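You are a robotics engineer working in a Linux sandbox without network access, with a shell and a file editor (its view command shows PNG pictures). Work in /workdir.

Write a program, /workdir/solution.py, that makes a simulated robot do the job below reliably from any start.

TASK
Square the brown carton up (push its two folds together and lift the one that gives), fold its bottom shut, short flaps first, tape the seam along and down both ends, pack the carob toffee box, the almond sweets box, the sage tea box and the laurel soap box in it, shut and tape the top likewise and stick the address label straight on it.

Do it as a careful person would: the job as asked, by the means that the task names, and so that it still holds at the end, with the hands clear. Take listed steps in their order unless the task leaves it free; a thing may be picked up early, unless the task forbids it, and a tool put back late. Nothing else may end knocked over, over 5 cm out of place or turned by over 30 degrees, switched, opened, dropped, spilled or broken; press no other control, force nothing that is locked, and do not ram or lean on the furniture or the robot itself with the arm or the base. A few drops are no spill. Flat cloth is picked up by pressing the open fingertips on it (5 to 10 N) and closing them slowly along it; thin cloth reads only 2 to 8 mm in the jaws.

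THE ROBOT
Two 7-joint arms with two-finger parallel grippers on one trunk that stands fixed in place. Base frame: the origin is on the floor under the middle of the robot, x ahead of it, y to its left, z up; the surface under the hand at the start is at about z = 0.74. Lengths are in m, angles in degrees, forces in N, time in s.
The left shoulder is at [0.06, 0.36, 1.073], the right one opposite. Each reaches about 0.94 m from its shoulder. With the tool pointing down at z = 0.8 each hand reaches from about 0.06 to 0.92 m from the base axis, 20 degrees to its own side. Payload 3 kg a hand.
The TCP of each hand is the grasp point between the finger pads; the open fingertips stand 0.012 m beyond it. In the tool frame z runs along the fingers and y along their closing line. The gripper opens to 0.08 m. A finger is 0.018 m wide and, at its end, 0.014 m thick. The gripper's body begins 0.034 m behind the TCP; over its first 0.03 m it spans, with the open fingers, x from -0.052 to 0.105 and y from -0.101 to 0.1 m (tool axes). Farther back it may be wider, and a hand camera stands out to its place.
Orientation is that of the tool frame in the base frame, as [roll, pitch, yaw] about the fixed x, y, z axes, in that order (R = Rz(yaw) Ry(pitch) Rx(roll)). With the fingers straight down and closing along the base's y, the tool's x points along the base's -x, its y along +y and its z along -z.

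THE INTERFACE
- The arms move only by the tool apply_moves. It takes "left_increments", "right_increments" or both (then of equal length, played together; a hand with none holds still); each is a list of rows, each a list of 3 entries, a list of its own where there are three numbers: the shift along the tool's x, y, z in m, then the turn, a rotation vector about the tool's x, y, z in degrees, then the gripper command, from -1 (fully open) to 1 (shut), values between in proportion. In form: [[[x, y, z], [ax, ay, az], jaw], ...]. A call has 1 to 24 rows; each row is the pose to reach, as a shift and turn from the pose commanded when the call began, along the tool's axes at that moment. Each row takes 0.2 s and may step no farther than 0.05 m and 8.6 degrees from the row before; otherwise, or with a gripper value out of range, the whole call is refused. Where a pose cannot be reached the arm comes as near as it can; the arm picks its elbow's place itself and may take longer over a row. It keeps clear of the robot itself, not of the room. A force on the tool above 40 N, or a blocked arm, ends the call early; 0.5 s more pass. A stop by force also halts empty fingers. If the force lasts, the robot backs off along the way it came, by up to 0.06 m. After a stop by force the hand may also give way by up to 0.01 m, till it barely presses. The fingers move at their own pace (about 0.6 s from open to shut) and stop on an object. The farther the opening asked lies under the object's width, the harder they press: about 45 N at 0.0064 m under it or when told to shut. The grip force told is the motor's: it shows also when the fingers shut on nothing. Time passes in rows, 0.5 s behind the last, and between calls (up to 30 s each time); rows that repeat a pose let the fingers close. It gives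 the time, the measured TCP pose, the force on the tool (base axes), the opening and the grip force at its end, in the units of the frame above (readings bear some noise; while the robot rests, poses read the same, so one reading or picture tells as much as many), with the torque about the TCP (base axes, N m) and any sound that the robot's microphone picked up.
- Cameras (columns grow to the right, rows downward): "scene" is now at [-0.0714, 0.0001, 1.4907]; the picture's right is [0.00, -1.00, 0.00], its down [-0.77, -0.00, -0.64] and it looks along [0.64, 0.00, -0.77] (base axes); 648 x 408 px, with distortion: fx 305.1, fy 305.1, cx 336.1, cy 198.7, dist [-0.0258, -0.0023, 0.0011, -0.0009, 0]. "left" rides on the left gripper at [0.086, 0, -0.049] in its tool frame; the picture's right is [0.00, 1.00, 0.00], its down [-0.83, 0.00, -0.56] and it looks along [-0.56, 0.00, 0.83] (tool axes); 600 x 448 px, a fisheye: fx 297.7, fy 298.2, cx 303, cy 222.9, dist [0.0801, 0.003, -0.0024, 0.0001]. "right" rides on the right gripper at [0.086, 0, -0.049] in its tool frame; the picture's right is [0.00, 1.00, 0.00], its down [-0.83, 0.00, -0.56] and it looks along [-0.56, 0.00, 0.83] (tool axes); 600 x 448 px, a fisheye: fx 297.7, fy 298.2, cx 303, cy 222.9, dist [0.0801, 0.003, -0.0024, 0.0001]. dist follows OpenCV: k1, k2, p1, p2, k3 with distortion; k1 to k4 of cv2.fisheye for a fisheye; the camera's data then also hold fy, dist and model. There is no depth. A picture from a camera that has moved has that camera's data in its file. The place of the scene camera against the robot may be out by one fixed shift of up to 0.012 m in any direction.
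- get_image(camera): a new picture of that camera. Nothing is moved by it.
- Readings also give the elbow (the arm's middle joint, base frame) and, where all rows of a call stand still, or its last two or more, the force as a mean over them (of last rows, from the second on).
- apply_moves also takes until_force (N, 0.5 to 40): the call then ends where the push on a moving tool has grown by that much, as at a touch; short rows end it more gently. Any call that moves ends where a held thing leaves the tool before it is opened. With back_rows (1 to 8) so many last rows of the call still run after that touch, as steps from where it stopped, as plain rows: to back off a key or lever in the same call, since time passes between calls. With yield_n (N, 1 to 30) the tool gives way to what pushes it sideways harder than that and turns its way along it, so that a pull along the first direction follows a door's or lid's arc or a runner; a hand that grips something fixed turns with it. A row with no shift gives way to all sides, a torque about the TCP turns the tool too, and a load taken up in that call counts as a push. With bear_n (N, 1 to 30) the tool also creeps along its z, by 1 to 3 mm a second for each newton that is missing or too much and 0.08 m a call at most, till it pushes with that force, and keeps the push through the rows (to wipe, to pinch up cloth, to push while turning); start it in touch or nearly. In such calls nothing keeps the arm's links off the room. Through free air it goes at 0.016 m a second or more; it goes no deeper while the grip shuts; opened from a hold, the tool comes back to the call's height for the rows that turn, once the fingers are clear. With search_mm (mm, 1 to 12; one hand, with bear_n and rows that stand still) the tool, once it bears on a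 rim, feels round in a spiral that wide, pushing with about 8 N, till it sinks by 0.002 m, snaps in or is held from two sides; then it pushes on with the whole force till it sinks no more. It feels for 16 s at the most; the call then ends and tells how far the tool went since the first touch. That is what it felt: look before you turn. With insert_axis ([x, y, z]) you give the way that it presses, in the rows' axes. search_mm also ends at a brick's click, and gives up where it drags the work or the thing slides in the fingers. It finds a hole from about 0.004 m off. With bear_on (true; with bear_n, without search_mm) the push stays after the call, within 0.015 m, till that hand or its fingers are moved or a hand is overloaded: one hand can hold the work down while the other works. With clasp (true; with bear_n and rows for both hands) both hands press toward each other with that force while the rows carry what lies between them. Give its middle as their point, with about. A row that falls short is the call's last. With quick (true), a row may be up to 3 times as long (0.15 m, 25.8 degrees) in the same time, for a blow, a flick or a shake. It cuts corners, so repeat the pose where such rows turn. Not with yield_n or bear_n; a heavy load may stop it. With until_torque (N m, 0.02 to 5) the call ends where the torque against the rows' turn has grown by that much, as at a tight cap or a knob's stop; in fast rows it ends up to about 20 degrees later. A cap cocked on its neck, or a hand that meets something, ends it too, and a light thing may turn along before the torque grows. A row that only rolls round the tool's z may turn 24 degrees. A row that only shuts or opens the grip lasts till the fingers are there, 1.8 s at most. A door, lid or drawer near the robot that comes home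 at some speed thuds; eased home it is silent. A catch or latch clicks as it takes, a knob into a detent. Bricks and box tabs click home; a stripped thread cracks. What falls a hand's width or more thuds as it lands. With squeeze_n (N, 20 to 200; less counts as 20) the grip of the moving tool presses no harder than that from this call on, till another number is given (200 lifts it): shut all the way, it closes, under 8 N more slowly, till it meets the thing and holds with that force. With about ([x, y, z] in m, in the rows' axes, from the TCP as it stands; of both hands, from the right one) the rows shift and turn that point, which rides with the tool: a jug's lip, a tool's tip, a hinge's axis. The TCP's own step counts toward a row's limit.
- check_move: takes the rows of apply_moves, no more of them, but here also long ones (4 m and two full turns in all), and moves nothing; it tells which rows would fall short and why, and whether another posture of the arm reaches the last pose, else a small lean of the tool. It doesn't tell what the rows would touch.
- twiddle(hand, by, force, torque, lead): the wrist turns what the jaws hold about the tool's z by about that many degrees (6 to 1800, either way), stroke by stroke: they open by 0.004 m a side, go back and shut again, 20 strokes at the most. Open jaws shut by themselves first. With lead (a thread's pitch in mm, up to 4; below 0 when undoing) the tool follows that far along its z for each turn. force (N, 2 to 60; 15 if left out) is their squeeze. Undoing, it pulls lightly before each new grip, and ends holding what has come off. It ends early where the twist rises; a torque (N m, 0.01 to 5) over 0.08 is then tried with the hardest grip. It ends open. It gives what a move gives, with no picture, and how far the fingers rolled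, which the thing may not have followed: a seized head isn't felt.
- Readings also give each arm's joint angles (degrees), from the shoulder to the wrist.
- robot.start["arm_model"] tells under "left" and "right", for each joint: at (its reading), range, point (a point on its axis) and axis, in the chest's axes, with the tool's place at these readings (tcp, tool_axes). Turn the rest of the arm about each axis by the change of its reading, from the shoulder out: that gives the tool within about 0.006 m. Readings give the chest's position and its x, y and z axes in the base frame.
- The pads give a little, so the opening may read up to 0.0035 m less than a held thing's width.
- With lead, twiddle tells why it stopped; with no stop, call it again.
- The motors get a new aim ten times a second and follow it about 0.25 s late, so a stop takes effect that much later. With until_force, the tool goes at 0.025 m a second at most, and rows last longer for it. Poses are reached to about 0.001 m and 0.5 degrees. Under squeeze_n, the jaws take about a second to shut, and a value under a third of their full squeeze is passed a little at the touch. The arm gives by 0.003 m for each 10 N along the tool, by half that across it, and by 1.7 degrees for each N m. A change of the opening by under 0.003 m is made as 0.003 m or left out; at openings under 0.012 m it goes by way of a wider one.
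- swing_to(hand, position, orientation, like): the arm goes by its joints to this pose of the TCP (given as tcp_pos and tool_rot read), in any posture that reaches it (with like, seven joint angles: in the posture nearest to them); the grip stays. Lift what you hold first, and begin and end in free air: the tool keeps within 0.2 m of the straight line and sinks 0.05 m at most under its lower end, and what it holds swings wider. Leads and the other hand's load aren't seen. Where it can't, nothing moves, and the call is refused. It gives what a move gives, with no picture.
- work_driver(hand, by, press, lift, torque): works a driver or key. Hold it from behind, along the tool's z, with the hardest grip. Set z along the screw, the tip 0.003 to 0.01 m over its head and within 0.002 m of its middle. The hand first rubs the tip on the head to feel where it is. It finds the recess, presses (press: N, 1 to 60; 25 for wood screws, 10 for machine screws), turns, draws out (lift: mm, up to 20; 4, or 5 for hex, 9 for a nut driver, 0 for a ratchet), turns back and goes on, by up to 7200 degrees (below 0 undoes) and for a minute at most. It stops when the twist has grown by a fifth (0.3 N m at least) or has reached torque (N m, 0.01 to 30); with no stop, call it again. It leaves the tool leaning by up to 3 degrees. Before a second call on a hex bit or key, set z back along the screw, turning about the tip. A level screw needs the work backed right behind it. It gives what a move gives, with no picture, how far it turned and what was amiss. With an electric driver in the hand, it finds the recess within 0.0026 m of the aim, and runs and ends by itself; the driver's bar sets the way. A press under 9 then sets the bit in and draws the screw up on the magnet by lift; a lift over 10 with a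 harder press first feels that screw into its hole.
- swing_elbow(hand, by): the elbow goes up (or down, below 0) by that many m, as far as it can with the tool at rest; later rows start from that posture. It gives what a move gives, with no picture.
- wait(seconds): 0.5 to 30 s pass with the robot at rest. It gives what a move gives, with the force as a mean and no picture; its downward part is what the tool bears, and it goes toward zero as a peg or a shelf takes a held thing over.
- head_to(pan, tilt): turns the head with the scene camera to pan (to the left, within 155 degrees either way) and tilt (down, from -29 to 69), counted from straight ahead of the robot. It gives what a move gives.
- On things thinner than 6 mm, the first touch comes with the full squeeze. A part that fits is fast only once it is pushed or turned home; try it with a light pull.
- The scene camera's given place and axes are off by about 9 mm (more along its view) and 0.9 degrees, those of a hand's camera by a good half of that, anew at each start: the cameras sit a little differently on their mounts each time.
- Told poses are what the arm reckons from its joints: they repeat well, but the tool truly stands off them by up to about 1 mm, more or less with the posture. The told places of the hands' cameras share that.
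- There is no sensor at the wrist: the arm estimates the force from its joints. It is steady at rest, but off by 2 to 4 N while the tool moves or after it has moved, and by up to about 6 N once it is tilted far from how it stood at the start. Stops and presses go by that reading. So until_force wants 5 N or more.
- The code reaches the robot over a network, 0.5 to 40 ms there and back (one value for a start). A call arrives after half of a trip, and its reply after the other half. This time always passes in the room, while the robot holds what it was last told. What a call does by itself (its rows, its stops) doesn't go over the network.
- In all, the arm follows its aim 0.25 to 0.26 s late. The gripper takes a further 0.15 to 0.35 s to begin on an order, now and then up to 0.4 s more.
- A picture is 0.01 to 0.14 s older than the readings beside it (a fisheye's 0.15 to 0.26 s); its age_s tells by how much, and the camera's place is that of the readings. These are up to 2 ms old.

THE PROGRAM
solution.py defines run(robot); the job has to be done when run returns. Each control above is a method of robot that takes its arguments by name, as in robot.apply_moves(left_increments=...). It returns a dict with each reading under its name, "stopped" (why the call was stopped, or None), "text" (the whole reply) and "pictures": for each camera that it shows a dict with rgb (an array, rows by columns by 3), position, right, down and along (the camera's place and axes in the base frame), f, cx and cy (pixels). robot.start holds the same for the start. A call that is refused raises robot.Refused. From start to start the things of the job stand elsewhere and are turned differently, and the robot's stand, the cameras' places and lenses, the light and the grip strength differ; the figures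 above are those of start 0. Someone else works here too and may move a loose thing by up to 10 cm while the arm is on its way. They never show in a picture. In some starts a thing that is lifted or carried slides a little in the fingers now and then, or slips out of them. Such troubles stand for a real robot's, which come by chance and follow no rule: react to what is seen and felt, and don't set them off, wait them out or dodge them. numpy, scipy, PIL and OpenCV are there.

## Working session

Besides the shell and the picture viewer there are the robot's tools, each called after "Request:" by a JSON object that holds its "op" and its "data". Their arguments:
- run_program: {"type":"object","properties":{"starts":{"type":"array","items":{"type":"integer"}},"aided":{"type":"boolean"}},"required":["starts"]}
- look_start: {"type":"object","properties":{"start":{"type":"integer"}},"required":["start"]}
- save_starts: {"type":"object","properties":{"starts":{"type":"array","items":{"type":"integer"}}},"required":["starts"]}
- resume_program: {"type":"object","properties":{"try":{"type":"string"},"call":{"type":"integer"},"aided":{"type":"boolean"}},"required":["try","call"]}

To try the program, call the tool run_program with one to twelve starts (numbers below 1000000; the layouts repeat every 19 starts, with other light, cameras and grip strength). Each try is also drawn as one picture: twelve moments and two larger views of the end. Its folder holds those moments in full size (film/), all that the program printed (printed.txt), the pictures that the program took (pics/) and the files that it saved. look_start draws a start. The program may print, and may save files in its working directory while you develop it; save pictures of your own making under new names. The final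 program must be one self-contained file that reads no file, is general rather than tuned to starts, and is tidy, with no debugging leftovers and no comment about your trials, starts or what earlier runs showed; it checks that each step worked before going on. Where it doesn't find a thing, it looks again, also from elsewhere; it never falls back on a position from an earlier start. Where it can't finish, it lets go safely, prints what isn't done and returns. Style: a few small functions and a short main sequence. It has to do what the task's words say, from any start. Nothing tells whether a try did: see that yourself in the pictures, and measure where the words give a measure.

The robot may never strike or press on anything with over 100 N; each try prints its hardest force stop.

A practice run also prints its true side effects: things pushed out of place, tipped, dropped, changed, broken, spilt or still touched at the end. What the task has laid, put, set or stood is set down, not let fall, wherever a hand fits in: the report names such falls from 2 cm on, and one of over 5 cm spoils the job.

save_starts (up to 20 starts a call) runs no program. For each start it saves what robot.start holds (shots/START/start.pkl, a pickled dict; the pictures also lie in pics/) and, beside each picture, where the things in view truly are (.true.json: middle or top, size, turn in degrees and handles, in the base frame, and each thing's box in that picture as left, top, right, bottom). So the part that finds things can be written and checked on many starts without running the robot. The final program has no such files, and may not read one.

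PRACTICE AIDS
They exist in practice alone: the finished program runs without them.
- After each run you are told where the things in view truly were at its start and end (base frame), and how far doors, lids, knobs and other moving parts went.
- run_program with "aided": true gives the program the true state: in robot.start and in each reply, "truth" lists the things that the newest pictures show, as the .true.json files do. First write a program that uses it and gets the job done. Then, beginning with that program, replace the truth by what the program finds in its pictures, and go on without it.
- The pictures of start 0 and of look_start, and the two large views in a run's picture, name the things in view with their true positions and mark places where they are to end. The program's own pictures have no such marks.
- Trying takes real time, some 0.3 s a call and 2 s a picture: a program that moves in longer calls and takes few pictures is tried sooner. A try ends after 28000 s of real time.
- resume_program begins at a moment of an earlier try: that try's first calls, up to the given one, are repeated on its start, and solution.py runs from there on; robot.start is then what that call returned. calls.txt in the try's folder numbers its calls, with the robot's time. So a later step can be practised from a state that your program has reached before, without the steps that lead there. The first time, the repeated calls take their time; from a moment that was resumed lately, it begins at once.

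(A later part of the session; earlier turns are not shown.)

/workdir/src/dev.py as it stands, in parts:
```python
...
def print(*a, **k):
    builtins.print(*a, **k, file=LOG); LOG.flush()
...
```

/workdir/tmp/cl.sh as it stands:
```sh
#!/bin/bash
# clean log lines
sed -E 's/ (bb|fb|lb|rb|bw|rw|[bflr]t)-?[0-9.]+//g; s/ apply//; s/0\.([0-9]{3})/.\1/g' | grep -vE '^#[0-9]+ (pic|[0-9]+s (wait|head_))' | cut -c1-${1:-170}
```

```bash
cd /workdir && for s in 1 3 6 9 11 12 14 15 16 17 18; do echo == $s; awk '/STEP 3/,/STEP 4/' runs/080_start$s/log.txt | tmp/cl.sh 150 | grep -B2 -A4 -m1 -E 'lw(9[3-9])' | grep '^#'| sed -E 's/L\[[^]]*\] //; s/ w[0-9]+//g' ; done; python3 - <<'E'
import pickle
for s in (3,14,1,16):
    log=pickle.load(open(f'/workdir/runs/080_start{s}/log.pkl','rb'))
    print(s, type(log), log[0][:2], list(log[5][2].keys())[:40]); break
E
```

```text
== 1
#183 316s F[-0.8 1.5 -0.2] R[.497 -.459 .898] F[-0.9 1.0 2.3] lw23.5
#184 321s F[-2.5 10.0 4.6] R[.493 -.405 .862] F[-0.4 -9.4 9.5] lw46.3
#185 325s F[-0.1 1.0 -1.0] R[.484 -.290 .901] F[-1.7 0.4 11.2] lw98.9
#186 327s F[0.4 -0.3 0.1] lw99.0
#187 330s R[.477 -.219 .862] F[-1.0 1.1 2.7] lw133.5
#188 335s R[.488 -.344 .920] F[0.3 1.1 0.5] lw73.0
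#189 336s R[.490 -.370 1.016] F[-0.3 1.8 0.5] lw72.8
== 3
#186 335s F[-0.8 -1.2 -1.4] R[.424 -.386 .897] F[-0.5 -2.2 -1.4] lw23.2
#187 341s F[-4.3 13.1 4.0] R[.414 -.333 .863] F[0.7 -19.4 11.9] lw43.6
#188 346s F[0.5 -0.2 -1.7] R[.391 -.220 .909] F[-7.8 -2.4 34.1] lw95.1
#189 347s F[-3.6 5.6 2.9] lw83.7 stopped in row 2 (right hand): the force on the tool passed its limit at 43 N (the readings are
#190 350s F[0.3 -0.3 -1.9] lw36.6
== 6
#144 257s F[-1.6 0.8 -0.3] R[.538 -.468 .898] F[-0.1 1.9 1.7] lw23.3
#145 262s F[-1.4 8.2 1.6] R[.534 -.414 .863] F[-3.4 -8.6 10.4] lw46.6
#146 267s F[-0.8 -0.4 0.1] R[.526 -.298 .902] F[-2.8 1.8 11.3] lw99.9
#147 269s F[-0.8 -0.3 0.5] lw100.0
#148 272s R[.520 -.227 .861] F[-0.2 3.4 4.1] lw134.4
#149 277s R[.530 -.352 .920] F[-0.5 2.1 0.8] lw73.9
#150 278s R[.532 -.378 1.017] F[-1.3 2.5 0.8] lw73.6
== 9
== 11
#209 388s F[0.3 -0.7 2.2] R[.490 -.205 .972] F[0.9 -0.3 0.6] lw87.4
#210 391s F[0.0 -0.8 2.1] R[.490 -.206 .972] F[1.1 -0.5 0.7] lw87.2
#211 396s F[-1.2 2.6 1.1] R[.411 -.302 .972] F[-0.6 0.6 0.2] lw94.3
#212 398s F[0.1 1.7 1.1] R[.411 -.302 .972] F[-0.4 0.9 -0.4] lw89.3
#213 398s F[-0.2 1.9 0.6] R[.411 -.303 1.050] F[1.0 1.5 0.2] lw89.3
== 12
#149 263s F[-2.6 -0.3 0.3] R[.517 -.391 .897] F[1.0 1.3 0.9] lw23.4
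#150 268s F[-3.6 9.5 2.5] R[.515 -.336 .863] F[1.0 -12.1 9.6] lw46.8
#151 273s F[-1.5 0.1 -0.2] R[.507 -.221 .901] F[-2.4 0.4 10.4] lw99.1
#152 275s F[-1.8 -1.8 0.4] lw99.1
#153 278s R[.501 -.150 .862] F[0.6 1.4 3.1] lw133.9
#154 283s R[.510 -.275 .919] F[0.1 0.3 -0.5] lw73.9
#155 284s R[.511 -.301 1.017] F[-0.8 2.4 -0.5] lw73.5
== 14
#171 308s F[-0.2 0.2 0.2] R[.392 -.484 .901] F[-1.7 0.3 2.3] lw23.6
#172 314s F[-2.2 12.4 6.4] R[.394 -.428 .867] F[-5.1 -14.7 15.4] lw45.8
#173 318s F[-0.4 -0.1 -0.8] R[.398 -.315 .909] F[-7.1 2.8 36.2] lw95.0
#174 320s F[-0.1 0.3 -1.7] lw95.0
#175 321s R[.400 -.307 .910] F[0.4 -1.7 7.4] lw92.9 stopped in row 3 (right hand): the force on the tool passed its limit at 40 N (the readings ar
== 15
== 16
#144 249s F[0.0 -0.8 -0.1] R[.480 -.348 .896] F[2.1 0.3 0.3] lw23.5
#145 254s F[-2.4 10.9 3.9] R[.476 -.294 .862] F[0.0 -13.3 10.9] lw46.2
#146 258s F[-1.3 -1.7 -2.0] R[.465 -.178 .902] F[-0.9 0.2 9.5] lw99.0
#147 260s F[1.3 1.7 1.3] lw99.1
#148 263s R[.458 -.107 .862] F[1.6 3.0 2.8] lw133.9
#149 268s R[.470 -.233 .920] F[1.4 1.2 0.3] lw73.3
#150 270s R[.471 -.258 1.016] F[0.6 0.4 -0.7] lw72.9
== 17
== 18
3 <class 'list'> (1, 'wait') ['stopped', 't', 'left_tcp_pos', 'left_tool_rot', 'left_force', 'left_mean force', 'left_torque', 'left_gripper_width', 'left_gripper_force', 'left_joint angles', 'left_elbow', 'right_tcp_pos', 'right_tool_rot', 'right_force', 'right_mean force', 'right_torque', 'right_gripper_width', 'right_gripper_force', 'right_joint angles', 'right_elbow', 'chest position', 'chest axes', 'head pan, tilt', 'truth']
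```

View /workdir/runs/080_start1/film.png

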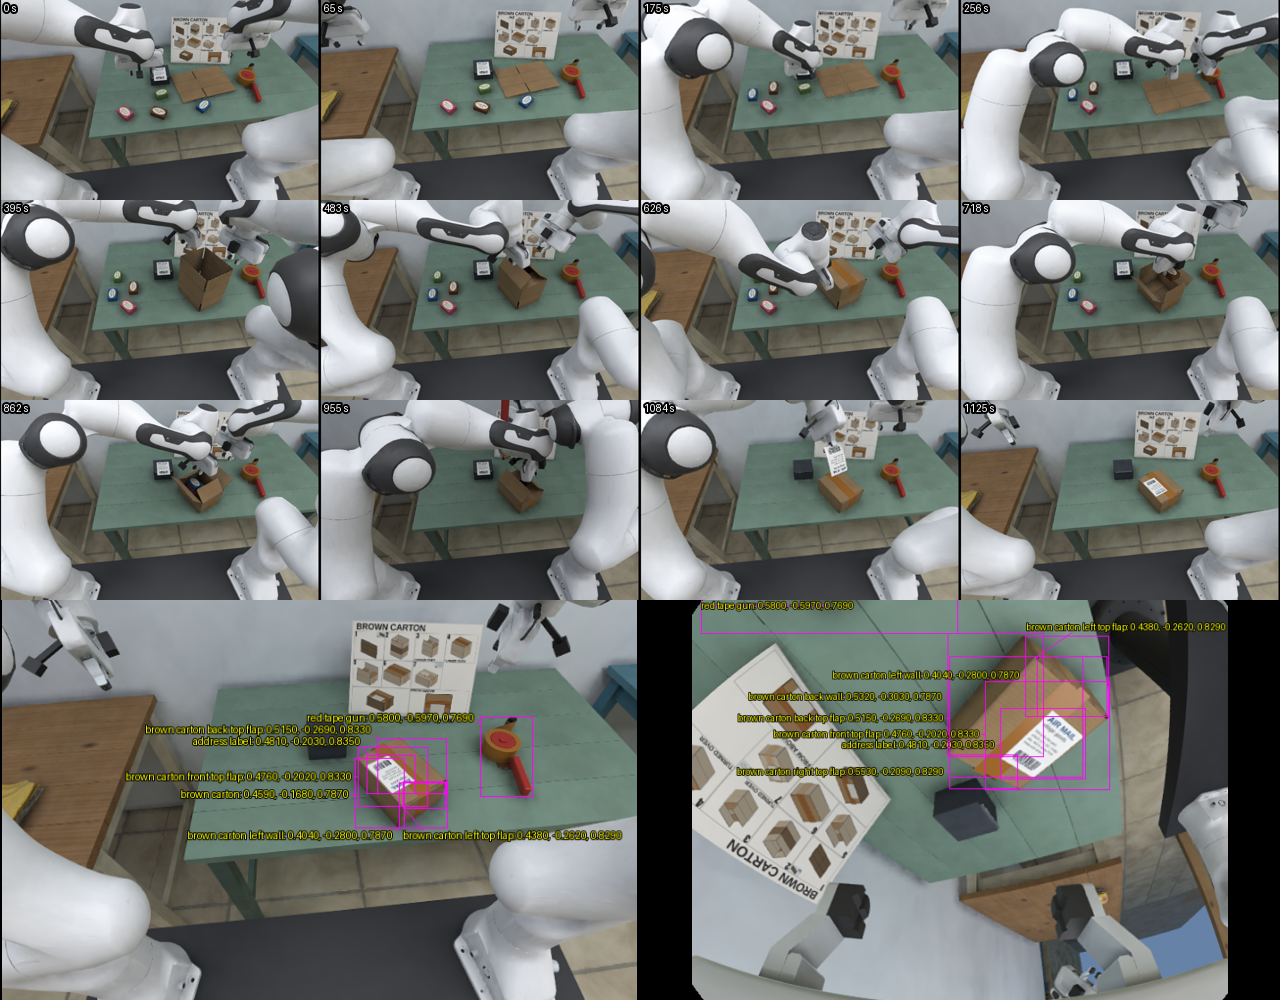

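```bash
cd /workdir && cat > tmp/o1.py <<'E'
import pickle,re,sys,numpy as np
np.set_printoptions(precision=3,suppress=True,linewidth=200)
run=sys.argv[1]
for s in map(int,sys.argv[2:]):
    log=pickle.load(open(f'/workdir/runs/{run}_start{s}/log.pkl','rb')); txt=open(f'/workdir/runs/{run}_start{s}/log.txt').read()
    seg=txt[txt.index('STEP 3'):]; seg=seg[:seg.index('STEP 4')] if 'STEP 4' in seg else seg
    rows=[(int(m[1]),float(m[2])) for m in re.finditer(r'^#(\d+) \d+s.*apply.* lw([\d.]+)',seg,re.M)]
    k=next(i for i,(n,a) in enumerate(rows) if a>85)
    print('==',s)
    for n,a in rows[k-1:k+1]:
        o=[l for l in log if l[0]==n][0][2]
        print(n,a,np.array(o['right_tcp_pos']),np.round(o['right_tool_rot'],1),'F',o['right_force'],'T',o['right_torque'],'w',o['right_gripper_width'],np.round(o['right_joint angles']))
E
python3 tmp/o1.py 080 1 3 6 9 11 12 14 15 16 17 18; python3 tmp/o1.py 075 3 9 14 2>&1 | tail
```

```text
== 1
184 46.3 [ 0.493 -0.405  0.862] [ 165.1    0.1 -175.7] F [-0.4, -9.4, 9.5] T [-0.09, -0.08, -0.06] w 0.0412 [-58.   9.  48. 147.  15.  31. -27.]
185 98.9 [ 0.484 -0.29   0.901] [ 164.8    0.  -175.4] F [-1.7, 0.4, 11.2] T [0.03, -0.21, 0.04] w 0.0412 [-50.  -3.  57. 149.  31.  36. -24.]
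== 3
187 43.6 [ 0.414 -0.333  0.863] [ 166.     0.  -168.6] F [0.7, -19.4, 11.9] T [-0.31, 0.17, -0.01] w 0.0428 [ 23.  -5. -21. 162.  26.  28. -33.]
188 95.1 [ 0.391 -0.22   0.909] [ 166.2   -0.3 -168.8] F [-7.8, -2.4, 34.1] T [-0.56, 0.33, -0.34] w 0.0382 [ 28. -15.  -8. 163.  23.  32. -11.]
== 6
145 46.6 [ 0.534 -0.414  0.863] [ 165.5    0.1 -176. ] F [-3.4, -8.6, 10.4] T [-0.44, -0.1, -0.29] w 0.0412 [-15.  11.   6. 139.  23.  35. -32.]
146 99.9 [ 0.526 -0.298  0.902] [ 165.1    0.1 -175.9] F [-2.8, 1.8, 11.3] T [-0.2, -0.07, -0.24] w 0.0412 [ -8.   4.  12. 142.  24.  36. -19.]
== 9
219 46.8 [ 0.438 -0.204  0.863] [ 164.9    0.3 -175.2] F [1.3, -14.5, 10.4] T [0.18, 0.09, -0.06] w 0.041 [ 22.   1.   0. 155.  38.  24. -18.]
220 102.9 [ 0.427 -0.091  0.9  ] [ 164.7    0.2 -174.9] F [2.1, -1.0, 4.3] T [0.09, 0.16, 0.09] w 0.0401 [ 28.   0.   8. 149.  31.  26.   2.]
== 11
172 45.7 [ 0.438 -0.291  0.861] [ 165.3   -0.1 -169.7] F [-2.9, -16.0, 12.4] T [0.01, 0.12, 0.05] w 0.0412 [ 30.  -1. -21. 157.  32.  28. -30.]
173 100.3 [ 0.416 -0.177  0.901] [ 164.9   -0.2 -169.4] F [-2.3, -1.9, 9.0] T [0.34, 0.09, -0.05] w 0.0406 [ 36.  -7. -11. 157.  28.  29. -10.]
== 12
150 46.8 [ 0.515 -0.336  0.863] [ 165.1    0.3 -176.3] F [1.0, -12.1, 9.6] T [0.05, 0.38, 0.01] w 0.0421 [  2.   8.  -1. 144.  30.  32. -29.]
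151 99.1 [ 0.507 -0.221  0.901] [ 165.     0.4 -176.1] F [-2.4, 0.4, 10.4] T [-0.04, -0.03, -0.07] w 0.0421 [  9.   3.   6. 144.  28.  32. -12.]
== 14
172 45.8 [ 0.394 -0.428  0.867] [166.1   0.  178.1] F [-5.1, -14.7, 15.4] T [-0.45, -0.12, -0.05] w 0.0413 [ 57. -46. -90. 161. -54.  42.  21.]
173 95.0 [ 0.398 -0.315  0.909] [166.1   0.  178. ] F [-7.1, 2.8, 36.2] T [-0.79, 0.12, -0.05] w 0.0387 [ 64. -46. -76. 164. -48.  42.  36.]
== 15
131 46.6 [ 0.417 -0.426  0.863] [ 165.3    0.4 -174.7] F [-2.4, -13.4, 9.4] T [-0.08, 0.1, 0.01] w 0.0412 [ -8.  -3.  -5. 159.  27.  32. -42.]
132 101.2 [ 0.406 -0.312  0.901] [ 164.8    0.3 -174.5] F [-0.8, -2.3, 8.6] T [0.17, -0.15, 0.09] w 0.0409 [  0. -14.   5. 164.  30.  34. -26.]
== 16
145 46.2 [ 0.476 -0.294  0.862] [ 165.4    0.4 -175.2] F [0.0, -13.3, 10.9] T [0.07, -0.05, 0.19] w 0.0413 [ 22.   4. -14. 151.  34.  28. -27.]
146 99.0 [ 0.465 -0.178  0.902] [ 165.1    0.3 -174.9] F [-0.9, 0.2, 9.5] T [-0.22, -0.1, 0.31] w 0.041 [ 29.  -1.  -6. 150.  30.  30.  -8.]
== 17
156 46.0 [ 0.438 -0.441  0.862] [ 165.2    0.4 -168.8] F [1.1, -13.3, 9.1] T [0.09, -0.13, -0.14] w 0.0421 [ 23.   1. -37. 154.  25.  35. -48.]
157 101.1 [ 0.414 -0.328  0.901] [ 164.8    0.3 -168.6] F [-0.6, 0.5, 6.3] T [0.0, -0.08, -0.01] w 0.0413 [ 26. -14. -26. 162.  16.  34. -25.]
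== 18
189 46.6 [ 0.475 -0.37   0.862] [ 165.1    0.2 -176.1] F [0.5, -12.4, 9.9] T [0.42, 0.28, -0.03] w 0.0418 [ -4.   3.   1. 151.  30.  31. -34.]
190 101.7 [ 0.466 -0.256  0.9  ] [ 164.9    0.1 -175.8] F [1.6, -1.9, 7.7] T [0.38, 0.07, 0.03] w 0.0412 [  3.  -3.   9. 152.  30.  32. -18.]
== 3
165 46.7 [ 0.414 -0.332  0.862] [ 164.9   -0.1 -168.1] F [-0.2, -14.6, 9.0] T [0.11, -0.24, -0.26] w 0.042 [ 21.  -5. -19. 161.  28.  29. -35.]
166 99.7 [ 0.39  -0.22   0.901] [ 164.7   -0.1 -167.8] F [-1.1, -1.8, 7.5] T [0.28, -0.1, -0.17] w 0.0416 [ 30. -14. -10. 164.  26.  30. -15.]
Traceback (most recent call last):
  File "/workdir/tmp/o1.py", line 6, in <module>
    seg=txt[txt.index('STEP 3'):]; seg=seg[:seg.index('STEP 4')] if 'STEP 4' in seg else seg
            ~~~~~~~~~^^^^^^^^^^
ValueError: substring not found
```

```bash
cd /workdir && for s in 3 14; do echo == $s; awk '/NOT POISED \[\]/{n++} n>=1' runs/080_start$s/log.txt | awk '/STEP 3/{f=1} 1' | tail -62 | grep -v '^#' | cut -c1-260 | tail -28; done
```

```text
== 3
  WITHDRAW ['-1.23 l2r0'] [0.99, 0.2, 0.99]
  WITHDRAW ['-1.23 l2r0', '-1.18 l2r0'] [0.99, 0.2, 0.99]
  WITHDRAW ['-1.23 l2r0', '-1.18 l2r0', '-1.13 l2r0'] [0.99, 0.2, 0.99]
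  WITHDRAW ['-1.23 l2r0', '-1.18 l2r0', '-1.13 l2r0', '-1.08 l2r0'] [0.99, 0.2, 0.99]
  FAILED the arms find no way to their next place square_up:1555 work:1475 at_carton:1360 approach:1353 ready:352 ['-1.23 l2r0', '-1.18 l2r0', '-1.13 l2r0', '-1.08 l2r0'] [0.98, 0.99, 0.2, 0.99]
the arms find no way to their next place
  WITHDRAW ['-1.23 l2r0', '-1.18 l2r0', '-1.13 l2r0', '-1.08 l2r0'] [0.99, 0.2, 0.99]
  LET GO done
  WITHDRAW ['-1.23 l2r0', '-1.18 l2r0', '-1.13 l2r0', '-1.08 l2r0', '3.15 l2r0', '-1.11 l1r0'] [0.99, 0.2, 0.99]
  WITHDRAW ['-1.23 l2r0', '-1.18 l2r0', '-1.13 l2r0', '-1.08 l2r0', '3.15 l2r0', '-1.11 l1r0', '-1.06 l1r0'] [0.99, 0.2, 0.99]
  WITHDRAW ['-1.23 l2r0', '-1.18 l2r0', '-1.13 l2r0', '-1.08 l2r0', '3.15 l2r0', '-1.11 l1r0', '-1.06 l1r0', '-1.13 l2r0'] [0.99, 0.2, 0.99]
  WITHDRAW ['-1.18 l2r0', '-1.13 l2r0', '-1.08 l2r0', '3.15 l2r0', '-1.11 l1r0', '-1.06 l1r0', '-1.13 l2r0', '-1.08 l2r0'] [0.99, 0.2, 0.99]
  FAILED the arms find no way to their next place square_up:1555 work:1475 at_carton:1360 approach:1353 ready:352 ['-1.11 l1r0', '-1.06 l1r0', '-1.13 l2r0', '-1.08 l2r0'] [0.98, 0.99, 0.2, 0.99]
the arms find no way to their next place
  WITHDRAW ['-1.18 l2r0', '-1.13 l2r0', '-1.08 l2r0', '3.15 l2r0', '-1.11 l1r0', '-1.06 l1r0', '-1.13 l2r0', '-1.08 l2r0'] [0.99, 0.2, 0.99]
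  LET GO done
  WITHDRAW ['-1.08 l2r0', '3.15 l2r0', '-1.11 l1r0', '-1.06 l1r0', '-1.13 l2r0', '-1.08 l2r0', '3.18 l1r0', '-1.00 l1r0'] [0.99, 0.2, 0.99]
  WITHDRAW ['3.15 l2r0', '-1.11 l1r0', '-1.06 l1r0', '-1.13 l2r0', '-1.08 l2r0', '3.18 l1r0', '-1.00 l1r0', '-0.95 l1r0'] [0.99, 0.2, 0.99]
  WITHDRAW ['-1.11 l1r0', '-1.06 l1r0', '-1.13 l2r0', '-1.08 l2r0', '3.18 l1r0', '-1.00 l1r0', '-0.95 l1r0', '-1.13 l2r0'] [0.99, 0.2, 0.99]
  WITHDRAW ['-1.06 l1r0', '-1.13 l2r0', '-1.08 l2r0', '3.18 l1r0', '-1.00 l1r0', '-0.95 l1r0', '-1.13 l2r0', '-0.85 l1r0'] [0.99, 0.2, 0.99]
  FAILED the arms find no way to their next place square_up:1555 work:1475 at_carton:1360 approach:1353 ready:352 ['-1.00 l1r0', '-0.95 l1r0', '-1.13 l2r0', '-0.85 l1r0'] [0.98, 0.99, 0.2, 0.99]
the arms find no way to their next place
run:1845 insist:1412
['-1.06 l1r0', '-1.13 l2r0', '-1.08 l2r0', '3.18 l1r0', '-1.00 l1r0', '-0.95 l1r0', '-1.13 l2r0', '-0.85 l1r0'] [0.99, 0.98, 0.99, 0.2, 0.99]
END 237 in square_up GivenUp()
== 14
  WITHDRAW ['-0.41 l2r0'] [0.84, 0.99, 0.99]
  WITHDRAW ['-0.41 l2r0', '-0.36 l2r0'] [0.84, 0.99, 0.99]
  WITHDRAW ['-0.41 l2r0', '-0.36 l2r0', '-0.31 l2r0'] [0.84, 0.99, 0.99]
  WITHDRAW ['-0.41 l2r0', '-0.36 l2r0', '-0.31 l2r0', '-0.26 l2r1'] [0.84, 0.99, 0.99]
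  FAILED the arms find no way to their next place square_up:1555 work:1475 at_carton:1360 approach:1353 ready:352 ['-0.41 l2r0', '-0.36 l2r0', '-0.31 l2r0', '-0.26 l2r1'] [0.97, 0.84, 0.99, 0.99]
the arms find no way to their next place
  WITHDRAW ['-0.41 l2r0', '-0.36 l2r0', '-0.31 l2r0', '-0.26 l2r1'] [0.84, 0.99, 0.99]
  LET GO done
  WITHDRAW ['-0.41 l2r0', '-0.36 l2r0', '-0.31 l2r0', '-0.26 l2r1', '3.21 r0l0', '-0.41 l2r0'] [0.84, 0.99, 0.99]
  WITHDRAW ['-0.41 l2r0', '-0.36 l2r0', '-0.31 l2r0', '-0.26 l2r1', '3.21 r0l0', '-0.41 l2r0', '-0.36 l2r0'] [0.84, 0.99, 0.99]
  WITHDRAW ['-0.41 l2r0', '-0.36 l2r0', '-0.31 l2r0', '-0.26 l2r1', '3.21 r0l0', '-0.41 l2r0', '-0.36 l2r0', '-0.31 l2r0'] [0.84, 0.99, 0.99]
  WITHDRAW ['-0.36 l2r0', '-0.31 l2r0', '-0.26 l2r1', '3.21 r0l0', '-0.41 l2r0', '-0.36 l2r0', '-0.31 l2r0', '-0.26 l2r1'] [0.84, 0.99, 0.99]
  FAILED the arms find no way to their next place square_up:1555 work:1475 at_carton:1360 approach:1353 ready:352 ['-0.41 l2r0', '-0.36 l2r0', '-0.31 l2r0', '-0.26 l2r1'] [0.97, 0.84, 0.99, 0.99]
the arms find no way to their next place
  WITHDRAW ['-0.36 l2r0', '-0.31 l2r0', '-0.26 l2r1', '3.21 r0l0', '-0.41 l2r0', '-0.36 l2r0', '-0.31 l2r0', '-0.26 l2r1'] [0.84, 0.99, 0.99]
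  LET GO done
  WITHDRAW ['-0.26 l2r1', '3.21 r0l0', '-0.41 l2r0', '-0.36 l2r0', '-0.31 l2r0', '-0.26 l2r1', '3.20 r0l0', '-0.41 l2r0'] [0.84, 0.99, 0.99]
  WITHDRAW ['3.21 r0l0', '-0.41 l2r0', '-0.36 l2r0', '-0.31 l2r0', '-0.26 l2r1', '3.20 r0l0', '-0.41 l2r0', '-0.36 l2r0'] [0.84, 0.99, 0.99]
  WITHDRAW ['-0.41 l2r0', '-0.36 l2r0', '-0.31 l2r0', '-0.26 l2r1', '3.20 r0l0', '-0.41 l2r0', '-0.36 l2r0', '-0.31 l2r0'] [0.84, 0.99, 0.99]
  WITHDRAW ['-0.36 l2r0', '-0.31 l2r0', '-0.26 l2r1', '3.20 r0l0', '-0.41 l2r0', '-0.36 l2r0', '-0.31 l2r0', '-0.26 l2r1'] [0.84, 0.99, 0.99]
  FAILED the arms find no way to their next place square_up:1555 work:1475 at_carton:1360 approach:1353 ready:352 ['-0.41 l2r0', '-0.36 l2r0', '-0.31 l2r0', '-0.26 l2r1'] [0.97, 0.84, 0.99, 0.99]
the arms find no way to their next place
run:1845 insist:1412
['-0.36 l2r0', '-0.31 l2r0', '-0.26 l2r1', '3.20 r0l0', '-0.41 l2r0', '-0.36 l2r0', '-0.31 l2r0', '-0.26 l2r1'] [0.95, 0.97, 0.84, 0.99, 0.99]
END 223 in square_up GivenUp()
```

```bash
cd /workdir && awk '/STEP 7/,0' runs/080_start17/log.txt | tmp/cl.sh 220 | grep -v push | head -60; sed -n 1,164p src/sight.py | grep -n "def "
```

```text
STEP 7 tape call 258 t 431.6
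#259 437s R[.552 -.638 .943] F[-1.6 0.4 -0.5] w12
  ready 0 / 1 3.54 r0l0 0s
  note tape g (.514,-.633,12) err[2 0] 1.2
#262 439s R[.483 -.656 .862] F[0.3 0.7 -1.1] w60
#263 440s R[.484 -.657 .822] F[-1.4 0.4 -0.1] w60
#264 443s R[.484 -.657 .773] F[-0.5 0.1 -0.5] w60
#265 445s R[.499 -.653 .773] F[-0.8 1.1 -1.5] w30
#266 446s R[.499 -.653 .773] F[0.0 0.5 -1.3] w22
#267 447s R[.498 -.653 .812] F[-1.5 0.3 -4.4] w22
#268 450s R[.497 -.654 .969] F[0.2 -0.6 -4.9] w22
  grip [-23 17 9] ry7 true [-26 17 6] ry6
#270 458s R[.516 -.537 1.202] F[0.3 0.6 -4.9] w22
#271 463s R[.574 -.187 1.202] F[0.4 0.8 -5.5] w22
#272 464s R[.578 -.158 1.174] F[-1.3 1.6 -4.6] w22
#273 467s L[.394 -.319 1.042] F[0.0 -0.3 -0.1] w12
  ready 0 / 1 3.43 r1l0 3s
  grip [-24 17 6] ry6 true [-26 16 6] ry7
  look bottom (.441,-.271,-138) [89 43 86 48 86] sh0.95 err[-1 1] yaw0.5 tilt90 lw88 0s
#278 471s L[.391 -.319 .944] F[0.3 0.9 5.0] w70 lw87.5
#279 472s L[.391 -.319 .923] F[-0.3 -0.5 11.3] w69
#280 475s R[.571 -.158 1.030] F[-1.2 2.2 -3.9] w22
#281 476s R[.564 -.166 1.029] F[-1.0 2.0 -4.4] w22
#282 477s R[.562 -.166 1.030] F[-1.0 1.6 -4.2] w22
#283 478s R[.560 -.168 1.030] F[-1.0 1.6 -4.5] w22
#284 478s R[.559 -.169 1.030] F[-0.8 1.8 -4.6] w22
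#285 479s R[.558 -.171 1.030] F[-0.4 2.2 -4.5] w22
#286 480s R[.556 -.172 1.030] F[-0.4 1.9 -4.6] w22
#287 481s R[.554 -.173 1.029] F[-0.9 1.8 -4.8] w22
#288 481s R[.553 -.174 1.030] F[-0.4 2.2 -4.5] w22
#289 482s R[.552 -.176 1.030] F[0.8 3.2 -4.5] w22 lw87.4
#290 483s R[.551 -.177 1.030] F[2.3 4.0 -4.3] w22 lw87.4
#291 484s R[.550 -.178 1.030] F[3.0 4.9 -4.4] w22 lw87.4
#292 486s R[.550 -.179 1.050] F[2.1 4.6 -5.6] w22 heard: rip
#293 487s R[.550 -.179 1.065] F[1.9 4.0 -5.0] w22
#294 488s R[.549 -.179 1.069] F[2.3 4.0 -5.4] w22
#295 488s R[.550 -.178 1.074] F[2.0 4.4 -5.1] w22
#296 489s R[.550 -.179 1.078] F[1.4 4.0 -3.8] w22
#297 490s R[.549 -.179 1.081] F[0.0 3.3 -4.7] w22
#298 492s R[.535 -.191 1.095] F[-0.2 2.5 -4.6] w22
#299 493s R[.535 -.191 1.093] F[-0.4 2.2 -4.8] w22
#300 494s R[.535 -.191 1.092] F[-1.0 2.3 -4.8] w22
#301 494s R[.535 -.191 1.090] F[-1.0 2.2 -4.5] w22
#302 495s R[.536 -.191 1.089] F[-0.8 2.3 -0.9] w22 heard: rip
#303 496s R[.535 -.191 1.089] F[-0.1 3.1 5.5] w22
#304 497s R[.519 -.204 1.089] F[0.6 3.6 7.4] w22 heard: rip
#305 501s L[.259 -.169 .972] F[1.0 -1.0 0.0] w70 lw87.4
#306 505s R[.382 -.327 1.092] F[1.3 2.8 11.6] w22 heard: rip, rip, rip
#307 510s L[.455 -.195 .972] F[-0.4 0.6 0.0] w70 lw87.4
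#308 511s L[.487 -.232 .932] F[-0.1 -0.1 -0.2] w70 lw87.4
#309 513s L[.487 -.233 .922] F[-1.4 0.9 9.0] w70 lw87.4
#310 518s R[.281 -.416 1.058] F[0.1 2.2 -5.3] w22 lw87.4
#311 522s R[.241 -.452 .983] F[-0.1 1.0 -5.1] w22 lw87.4
#312 523s R[.242 -.451 .982] F[-0.1 1.2 -5.3] w22 lw87.4
#313 524s R[.243 -.449 .983] F[-0.8 1.6 -4.9] w22 lw87.4
#314 524s R[.245 -.448 .982] F[-0.8 1.6 -4.9] w22 lw87.4
#315 525s R[.246 -.447 .983] F[-3.4 0.2 -4.2] w22 lw87.4
#316 526s R[.247 -.446 .983] F[-4.1 -0.4 -3.6] w22 lw87.4 heard: rip
#317 526s R[.248 -.445 .982] F[-3.9 -0.2 -3.6] w22 lw87.4
#318 529s R[.251 -.443 .958] F[-3.3 -0.5 -4.1] w23 lw87.4 heard: rip
9:def white_patches(view, z, length, width, slack):
16:def find_box(view, name, slack=0.16, floor=TABLE):
26:def find_label(view, slack=0.12):
34:def match_label(view, near):
36:    def rim(out):
48:def find_label_grip(view, tool, grip):
58:def find_gun(view):
71:def find_grip(view, tool):
85:def patches(mask, grain):
92:def find_table(view):
98:def inside(table, point):
102:def find_leaflet(view, table):
114:def fit_carton(views, shape, guess, spread):
116:    def misses(values, edges):
129:def find_flat(views):
148:def camera_mounts(views, places):
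154:    def mounts(values):
157:    def misses(values):
```

```bash
cd /workdir && awk '/STEP 7/,0' runs/080_start17/log.txt | tmp/cl.sh 200 | grep -v push | sed -n '61,100p'; cat src/sight.py; for s in 6 11 12 15; do echo == $s; grep -B3 -A1 'FAILED' runs/080_start$s/log.txt | tmp/cl.sh 130 | grep -vE '^a move|^--' ; done
```

```text
#319 533s R[.295 -.403 1.009] F[0.0 1.9 -4.0] w23 lw87.4
#320 537s R[.309 -.392 1.176] F[-0.2 1.6 -4.2] w23 lw87.4 heard: snap
#321 539s L[.487 -.233 1.042] F[1.1 0.4 0.7] w70 lw87.4
  look bottom (.441,-.271,-138) [86 92 90 98 90] sh0.91 err[-1 -0] yaw0.3 tilt90 lw87 1s
STEP 8 return_gun call 324 t 540.1
#325 544s R[.395 -.512 1.081] F[-0.7 1.3 -1.8] w0 lw87.6 heard: thud stopped in row 12 (right hand): the held thing left the tool; the commanded pose is now the measured one
  FAILED a move was stopped (stopped in row 12 (right hand): the held thing left the tool; the commanded pose is now the measured one) put_on_table:1389 ready:348 <genexpr>:348 enter:370 play:305 ['3.
a move was stopped (stopped in row 12 (right hand): the held thing left the tool; the commanded pose is now the measured one)
#326 545s L[.487 -.233 1.042] F[-0.2 0.8 -1.5] w70 lw87.6
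#327 547s R[.394 -.512 1.081] F[-0.7 1.4 -1.8] w30 lw87.6
#329 553s L[.521 .400 1.137] F[0.6 1.6 -0.6] w70 lw87.6
#330 555s R[.520 -.400 1.136] F[-0.6 1.3 -1.2] w30 lw87.6
  WITHDRAW ['3.48 l0r0', '3.51 r0l0'] [0.95, 1.0, 0.91]
  LET GO done
#332 559s L[.481 .460 1.160] F[-0.4 0.9 0.1] w70 lw87.6
#333 561s R[.480 -.460 1.160] F[-0.1 1.0 -0.2] w30 lw87.6
  ready 0 / 1 3.50 l0r0 1s
#345 573s L[.419 .151 1.100] F[-0.5 -0.3 0.1] w70 lw87.6
  ready 0 / 1 3.49 l0r0 0s
#348 576s L[.621 .201 1.101] F[-0.9 1.3 -0.5] w70 lw87.6
  ready 0 / 1 3.49 l0r0 0s
#351 578s R[.480 -.460 1.160] F[-0.5 1.2 -0.1] w30 lw87.6
#352 583s swing R[.450 -.200 1.137] F[0.2 0.1 0.2] w30 lw87.6
#353 583s R[.450 -.201 1.100] F[0.5 -0.1 0.9] w30 lw87.6
  enter right True dq [0 0 1 0 0 0 0] [ 32 -25  -8 134  -4  71  26]
  ready 0 / 1 3.38 r2l0 0s
#356 588s R[.450 -.499 1.100] F[0.6 -0.1 0.2] w30 lw87.6
  ready 0 / 1 3.59 r0l0 0s
  FAILED the tape gun is nowhere to be seen run:1845 insist:1409 return_gun:1675 find:1267 seek:1260 [] [0.88, 0.95, 1.0, 0.91]
the tape gun is nowhere to be seen
#359 590s L[.620 .201 1.100] F[0.4 1.7 -0.3] w70 lw87.6
#360 592s R[.449 -.500 1.100] F[0.6 0.1 0.7] w30 lw87.6
#362 595s L[.519 .399 1.137] F[0.7 1.2 -1.4] w70 lw87.6
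#363 597s R[.520 -.401 1.137] F[-0.3 -0.2 -0.1] w30 lw87.6
  WITHDRAW [] [0.95, 1.0, 0.91]
  LET GO done
#367 601s L[.480 .460 1.160] F[-0.2 0.7 -0.8] w70 lw87.6
#368 602s R[.480 -.459 1.159] F[0.3 0.2 -0.2] w30 lw87.6
  ready 0 / 1 3.61 l0r0 1s
#380 614s L[.420 .150 1.099] F[0.4 0.0 -0.8] w70 lw87.6


BOXES = {"carob toffee box": (0.08, 0.05, 0.032), "almond sweets box": (0.08, 0.052, 0.036),
         "sage tea box": (0.07, 0.048, 0.04), "laurel soap box": (0.075, 0.05, 0.03)}
LABEL_HEIGHT, GUN_HEIGHT = 0.815, 0.769
GRID = np.stack(np.meshgrid(np.arange(0.1, 1.2, 0.005), np.arange(-1.0, 0.8, 0.005), [TABLE], indexing="ij"), -1)[:, :, 0]


def white_patches(view, z, length, width, slack):
    """Poses of the white patches of about a size, the best match first."""
    white = (view.light > 0.2) & (view.mask("table") == 0)
    found = [(max(abs(a / length - 1), abs(b / width - 1)), T) for T, a, b in view.blobs(white.astype(np.uint8), z)]
    return [T for off, T in sorted(found, key=lambda patch: patch[0]) if off < slack]


def find_box(view, name, slack=0.16, floor=TABLE):
    """The middle of a box's top, known by the white oval on it and the colour around that."""
    length, width, height = BOXES[name]
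    ring = [[r * length * np.cos(a), r * width * np.sin(a), 0] for r in (0.48, 0.55, 0.62, 0.7) for a in np.arange(0, 6.28, 0.2)]
    for T in white_patches(view, floor + height, 0.89 * length, 0.76 * width, slack):
        votes = {other: view.sample(view.mask(other), placed(T, ring)).sum() for other in BOXES}
        if max(votes, key=votes.get) == name and votes[name] > 6:
            return T


def find_label(view, slack=0.12):
    """The middle of the label on its feeder, x toward the feeder's back."""
    for T in white_patches(view, LABEL_HEIGHT, 0.132, 0.088, slack):
        behind, before = (np.median(view.sample(view.light, placed(T, [[s * 0.068, y, 0] for y in (-0.02, 0, 0.02)]))) for s in (1, -1))
        if min(behind, before) < -0.3:
            return T if T[0, 0] > 0 else T @ level(0, 0, 0, 180)


def match_label(view, near):
    """The pose near another at which the label's rim shows best, white within and darker without."""
    def rim(out):
        return ([[x, g * (0.038 + out), 0] for x in np.linspace(-0.03, 0.05, 9) for g in (1, -1)]
                + [[0.057 + out, y, 0] for y in np.linspace(-0.03, 0.03, 9)])

    shifts = np.arange(-0.021, 0.022, 0.003)
    tries = [near @ level(x, y, 0, yaw) for x in shifts for y in shifts for yaw in range(-24, 25, 2)]
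    inner, outer = (view.sample(view.light, np.array([placed(T, rim(out)) for T in tries])) for out in (-0.002, 0.002))
    shown = np.clip((inner - outer) / 0.3, 0, 1).mean(1)
    best = [T for T, share in zip(tries, shown) if share > max(0.6, shown.max() - 0.03)]
    return reduce(lambda mean, k: blend(mean, best[k], 1 / (k + 1)), range(len(best)), near) if best else None


def find_label_grip(view, tool, grip):
    """The turn and shift of the hand with which the label in it hangs true; it may have slid."""
    usual = tool @ np.linalg.inv(grip)
    hanging = level(*usual[:3, 3], bearing(usual[:, 2])) @ pose([0.034, 0, -0.048], turn(Y, 57))
    found = match_label(view, hanging)
    if found is not None:
        off = np.linalg.inv(hanging) @ found
        return np.linalg.inv(usual) @ hanging @ np.linalg.inv(level(0, off[1, 3], 0, bearing(off[:, 0]))) @ np.linalg.inv(hanging) @ tool


def find_gun(view):
    """The tape gun lying on its side, known by its round red hub and its red handle."""
    red = view.mask("red")
    for hub, a, b in view.blobs(red, GUN_HEIGHT + 0.026):
        if 0.058 < b <= a < 0.082:
            points = view.at_height(view.rays(np.argwhere(cv2.erode(red, np.ones((2, 2))))[:, ::-1] - 0.5), GUN_HEIGHT + 0.005) - hub[:3, 3]
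            points = points[np.abs(np.hypot(*points.T[:2]) - 0.13) < 0.06, :2]
            if len(points) > 30:
                middle = np.median(points, 0)
                yaw = bearing(-middle) - np.degrees(np.arcsin(0.026 / np.linalg.norm(middle)))
                return level(*hub[:2, 3], GUN_HEIGHT, yaw) @ pose([-0.037, -0.009, 0])


def find_grip(view, tool):
    """The hand's pose on the tape gun, which may have slid; the wider its red handle looks, the nearer it is to the hand's camera."""
    r, g, b = view.rgb.transpose(2, 0, 1)
    parts = cv2.connectedComponents(((r > 1.45 * np.maximum(g, b)) & (g < 1.3 * b + 4)).astype(np.uint8))[1]
    handle = parts == max(1, parts[200, 303])
    rows = [row for row in range(60, 260, 8) if handle[row].sum() > 30 and parts[200, 303]]
    if len(rows) > 12:
        eye = GRIP @ np.linalg.inv(tool) @ view.pose
        one, other = (view.rays([[np.flatnonzero(handle[row])[end], row] for row in rows]) @ eye[:3, :3].T for end in (0, -1))
        points = eye[:3, 3] + (one + other) * 0.011 / np.abs(other - one)[:, 1:2] - GRIP[:3, 3]
        slope, height = np.polyfit(points[:, 0], points[:, 2], 1)
        return turned(hovering(GRIP, 0.008 - height), GRIP[:3, 3], Y, np.degrees(np.arctan(slope)))


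def patches(mask, grain):
    """Outlines in the base frame of the patches of a mask over the grid, without specks up to a size in cells."""
    mask = cv2.morphologyEx(cv2.morphologyEx(mask, cv2.MORPH_CLOSE, np.ones((3, 3))), cv2.MORPH_OPEN, np.ones((grain, grain)))
    rims = cv2.findContours(mask, cv2.RETR_EXTERNAL, cv2.CHAIN_APPROX_SIMPLE)[0]
    return [GRID[rim[:, 0, 1], rim[:, 0, 0], :2].astype(np.float32) for rim in rims]


def find_table(view):
    """The outline of the table's top."""
    green = [rim for rim in patches(view.sample(view.mask("table"), GRID), 15) if cv2.contourArea(rim) > 0.02]
    return cv2.convexHull(np.vstack(green)) if green else None


def inside(table, point):
    return cv2.pointPolygonTest(table, (float(point[0]), float(point[1])), True)


def find_leaflet(view, table):
    """The middle of the leaflet's foot: the near edge of the large pale patch that stands on the table."""
    pale = view.sample(view.mask("grey") & (view.light > -0.1), GRID)
    pale[pale > 0] = [inside(table, point) > 0.04 for point in GRID[pale > 0]]
    hulls = [cv2.convexHull(rim) for rim in patches(pale, 1)]
    hull = max(hulls, key=cv2.contourArea, default=np.zeros((1, 1, 2), np.float32))
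    corners = cv2.approxPolyDP(hull, 0.012, True)[:, 0]
    ends = max(zip(corners, np.roll(corners, 1, 0)), key=lambda ends: ends[1][1] - ends[0][1])
    if ends[1][1] - ends[0][1] > 0.2:
        return level(*np.mean(ends, 0), TABLE, bearing(ends[1] - ends[0]) - 90)


def fit_carton(views, shape, guess, spread):
    """Values of a shape that match the carton's outline, and the share of that which they explain; the scene camera may be a little out."""
    def misses(values, edges):
        solids = shape(*values[2:])
        return [silhouette_misses(solids + np.r_[values[:2], 0] * (view.camera == "scene"), view.pose, rays) for view, rays in zip(views, edges)]

    around = [view.card[np.hypot(*(view.at_height(view.card, TABLE + 0.05)[:, :2] - guess[:2]).T) < 0.33] for view in views]
    gates = [30 / np.linalg.norm(view.pose[:3, 3] - [*guess[:2], TABLE]) for view in views]
    guess = np.r_[0.0, 0.0, guess]
    near = [rays[miss < gate] for rays, miss, gate in zip(around, misses(guess, around), gates)]
    values = fit(lambda values: np.concatenate(misses(values, near)), guess, np.r_[0.002, 0.002, spread])
    left = np.concatenate(misses(values, around))
    return values[2:], np.sum(np.abs(left) < 2) / max(len(left), 100)


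def find_flat(views):
    """The middle of the flat carton's lowest wall, x toward the fold that gives; the slots between the flaps tell which that is."""
    card = np.max([view.sample(view.mask("card"), GRID + 0.01 * Z) for view in views], 0)
    for rim in sorted((r for r in patches(card, 13) if 0.04 < cv2.contourArea(r) < 0.12), key=lambda r: abs(cv2.contourArea(r) - 0.083)):
        middle, sides, yaw = cv2.minAreaRect(rim)
        slots = [[[0.05 + x, y, 0.012] for x in np.arange(-0.008, 0.009, 0.002)] for y in (-0.1, -0.08, -0.06, 0.06, 0.08, 0.1)]
        options = []
        for yaw in yaw + 90 * (sides[0] < sides[1]) + np.array([0, 180]):
            values, share = fit_carton(views, lambda *v: lying(*v, 2), [*placed(level(*middle, 0, yaw), -0.075 * X)[:2], yaw], [0.05, 0.05, 10])
            F = level(*values[:2], TABLE, values[2])
            options.append((sum(np.ptp(view.sample(view.light, placed(F, slots)), axis=1).sum() for view in views), share, F))
        _, share, F = max(options, key=lambda option: option[0])
        if share > 0.5:
            return F


FINDERS = {"label": find_label, "tape gun": find_gun, **{name: partial(find_box, name=name) for name in BOXES}}


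def camera_mounts(views, places):
    """How the cameras really sit on their mounts, from the white patches that they see from many sides."""
    names = ["label", *BOXES]
    seen = [(view, k, FINDERS[name](view, slack=0.09)) for view in views for k, name in enumerate(names)]
    seen = [(view, k, unit(placed(np.linalg.inv(view.pose), T[:3, 3]))) for view, k, T in seen if T is not None]

    def mounts(values):
        return dict(zip(CAMERAS, map(nudge, values[:18].reshape(3, 6))))

    def misses(values):
        mount, points = mounts(values), np.column_stack([values[18:].reshape(-1, 2), [places[name][2, 3] for name in names]])
        return 1500 * np.concatenate([unit(placed(np.linalg.inv(view.told @ mount[view.camera]), points[k])) - ray for view, k, ray in seen])

    if min(sum(view.camera == camera for view, _, _ in seen) for camera in CAMERAS) < 3:
        raise Failed("the cameras see too little to be set against each other")
    spread = np.r_[np.repeat([0.004, 0.008, 0.004, 0.008, 0.01, 0.012], 3), [0.05] * 10]
    return mounts(fit(misses, np.r_[np.zeros(18), np.ravel([places[name][:2, 3] for name in names])], spread, (30, 3, 1)))
== 6
#464 796s R[.601 .099 .771] F[0.9 1.3 0.5] w50
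#465 797s R[.601 .099 .811] F[1.2 2.1 -2.1] w50
#466 799s R[.601 .099 .970] F[0.4 0.9 1.0] w45 heard: thud stopped in row 7 (right hand): the held thing left the tool; the comman
  FAILED a move was stopped (stopped in row 7 (right hand): the held thing left the tool; the commanded pose is now the measured o
== 11
  note sage t (.521,.220,180) err[-1 -0] -0.5
  FAILED there is no room for the almond sweets box lay_out:1510 work:1474 clear_boxes:1469 insist:1409 park_box:1458 ['-1.37 l0r0
there is no room for the almond sweets box
#421 717s R[.282 .221 .814] F[0.0 -0.5 0.7] w49
#422 718s R[.282 .221 .971] F[1.1 1.1 -0.9] w49
#423 720s R[.330 .078 .970] F[0.0 -0.4 1.7] w34 lw87.5 heard: thud stopped in row 4 (right hand): the held thing left the tool; th
  FAILED a move was stopped (stopped in row 4 (right hand): the held thing left the tool; the commanded pose is now the measured o
#498 850s R[.521 .220 .821] F[-1.1 -0.1 0.6] w46
#499 852s R[.521 .219 .970] F[0.6 0.9 0.8] w46
#500 856s R[.427 -.226 .969] F[1.8 0.3 2.0] w40 lw87.5 heard: thud stopped in row 20 (right hand): the held thing left the tool; t
  FAILED a move was stopped (stopped in row 20 (right hand): the held thing left the tool; the commanded pose is now the measured 
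#527 900s R[.410 .171 .820] F[-0.3 -1.5 1.2] w78 lw87.5
#528 902s R[.409 .171 .770] F[-0.7 0.3 2.1] w78 lw87.5
#529 904s R[.410 .171 .770] F[0.1 0.1 3.0] w50 lw87.5 stopped in row 1 (right hand): the force on the tool passed its limit at 40 
  FAILED a move was stopped (stopped in row 1 (right hand): the force on the tool passed its limit at 40 N (the readings are from 
#603 1022s R[.421 -.541 .773] F[0.2 -1.8 -0.1] w22 lw87.5
#604 1024s R[.420 -.542 .812] F[1.3 -0.4 -3.8] w22 lw87.5
#605 1026s R[.421 -.542 .872] F[0.3 -0.2 1.9] w0 lw87.5 stopped in row 5 (right hand): the held thing left the tool; the commanded
  FAILED a move was stopped (stopped in row 5 (right hand): the held thing left the tool; the commanded pose is now the measured o
== 12
#110 190s L[.492 -.061 .756] F[-2.1 -0.9 1.4] w40 R[.523 -.461 .755] F[1.4 0.8 0.7] w40 lw2.0
#111 195s L[.494 -.068 .755] F[-1.8 19.0 4.3] w40 R[.521 -.423 .839] F[4.3 -21.1 6.3] w40 lw2.1
#112 197s L[.494 -.060 .754] F[-1.3 4.4 -0.2] w40 R[.521 -.409 .867] F[2.7 -1.2 1.8] w40 lw2.1 stopped in row 8 (right hand): the 
  FAILED a move was stopped (stopped in row 8 (right hand): the force on the tool passed its limit at 43 N (the readings are from 
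#339 566s R[.333 -.314 1.011] F[-7.1 -5.7 4.0] w26 lw87.6
#340 570s R[.348 -.300 1.176] F[-2.1 0.5 -3.5] w26 lw87.6 heard: snap
#341 572s L[.524 -.138 1.041] F[-1.5 -1.6 -0.1] w71 lw87.6
  FAILED the tape does not go down the end run:1845 insist:1409 tape:1666 lay:1646 ['2.85 r0l0'] [0.99, 1.0, 0.84, 0.98]
the tape does not go down the end
== 15
#471 810s L[.563 -.197 .966] F[0.4 1.4 -0.5] w30 R[.354 -.350 .966] F[0.4 -0.6 0.4] w30 lw88.8
#472 813s L[.506 -.239 .849] F[-0.9 -1.5 4.8] w30 R[.410 -.309 .846] F[-4.4 -2.0 5.8] w30 lw88.8
#473 814s L[.506 -.240 .847] F[-1.7 3.9 3.9] w30 R[.410 -.309 .841] F[-3.5 -1.8 5.3] w30 lw88.8 stopped in row 2 (right hand): the
  FAILED a move was stopped (stopped in row 2 (right hand): the force on the tool passed its limit at 40 N (the readings are from 
```

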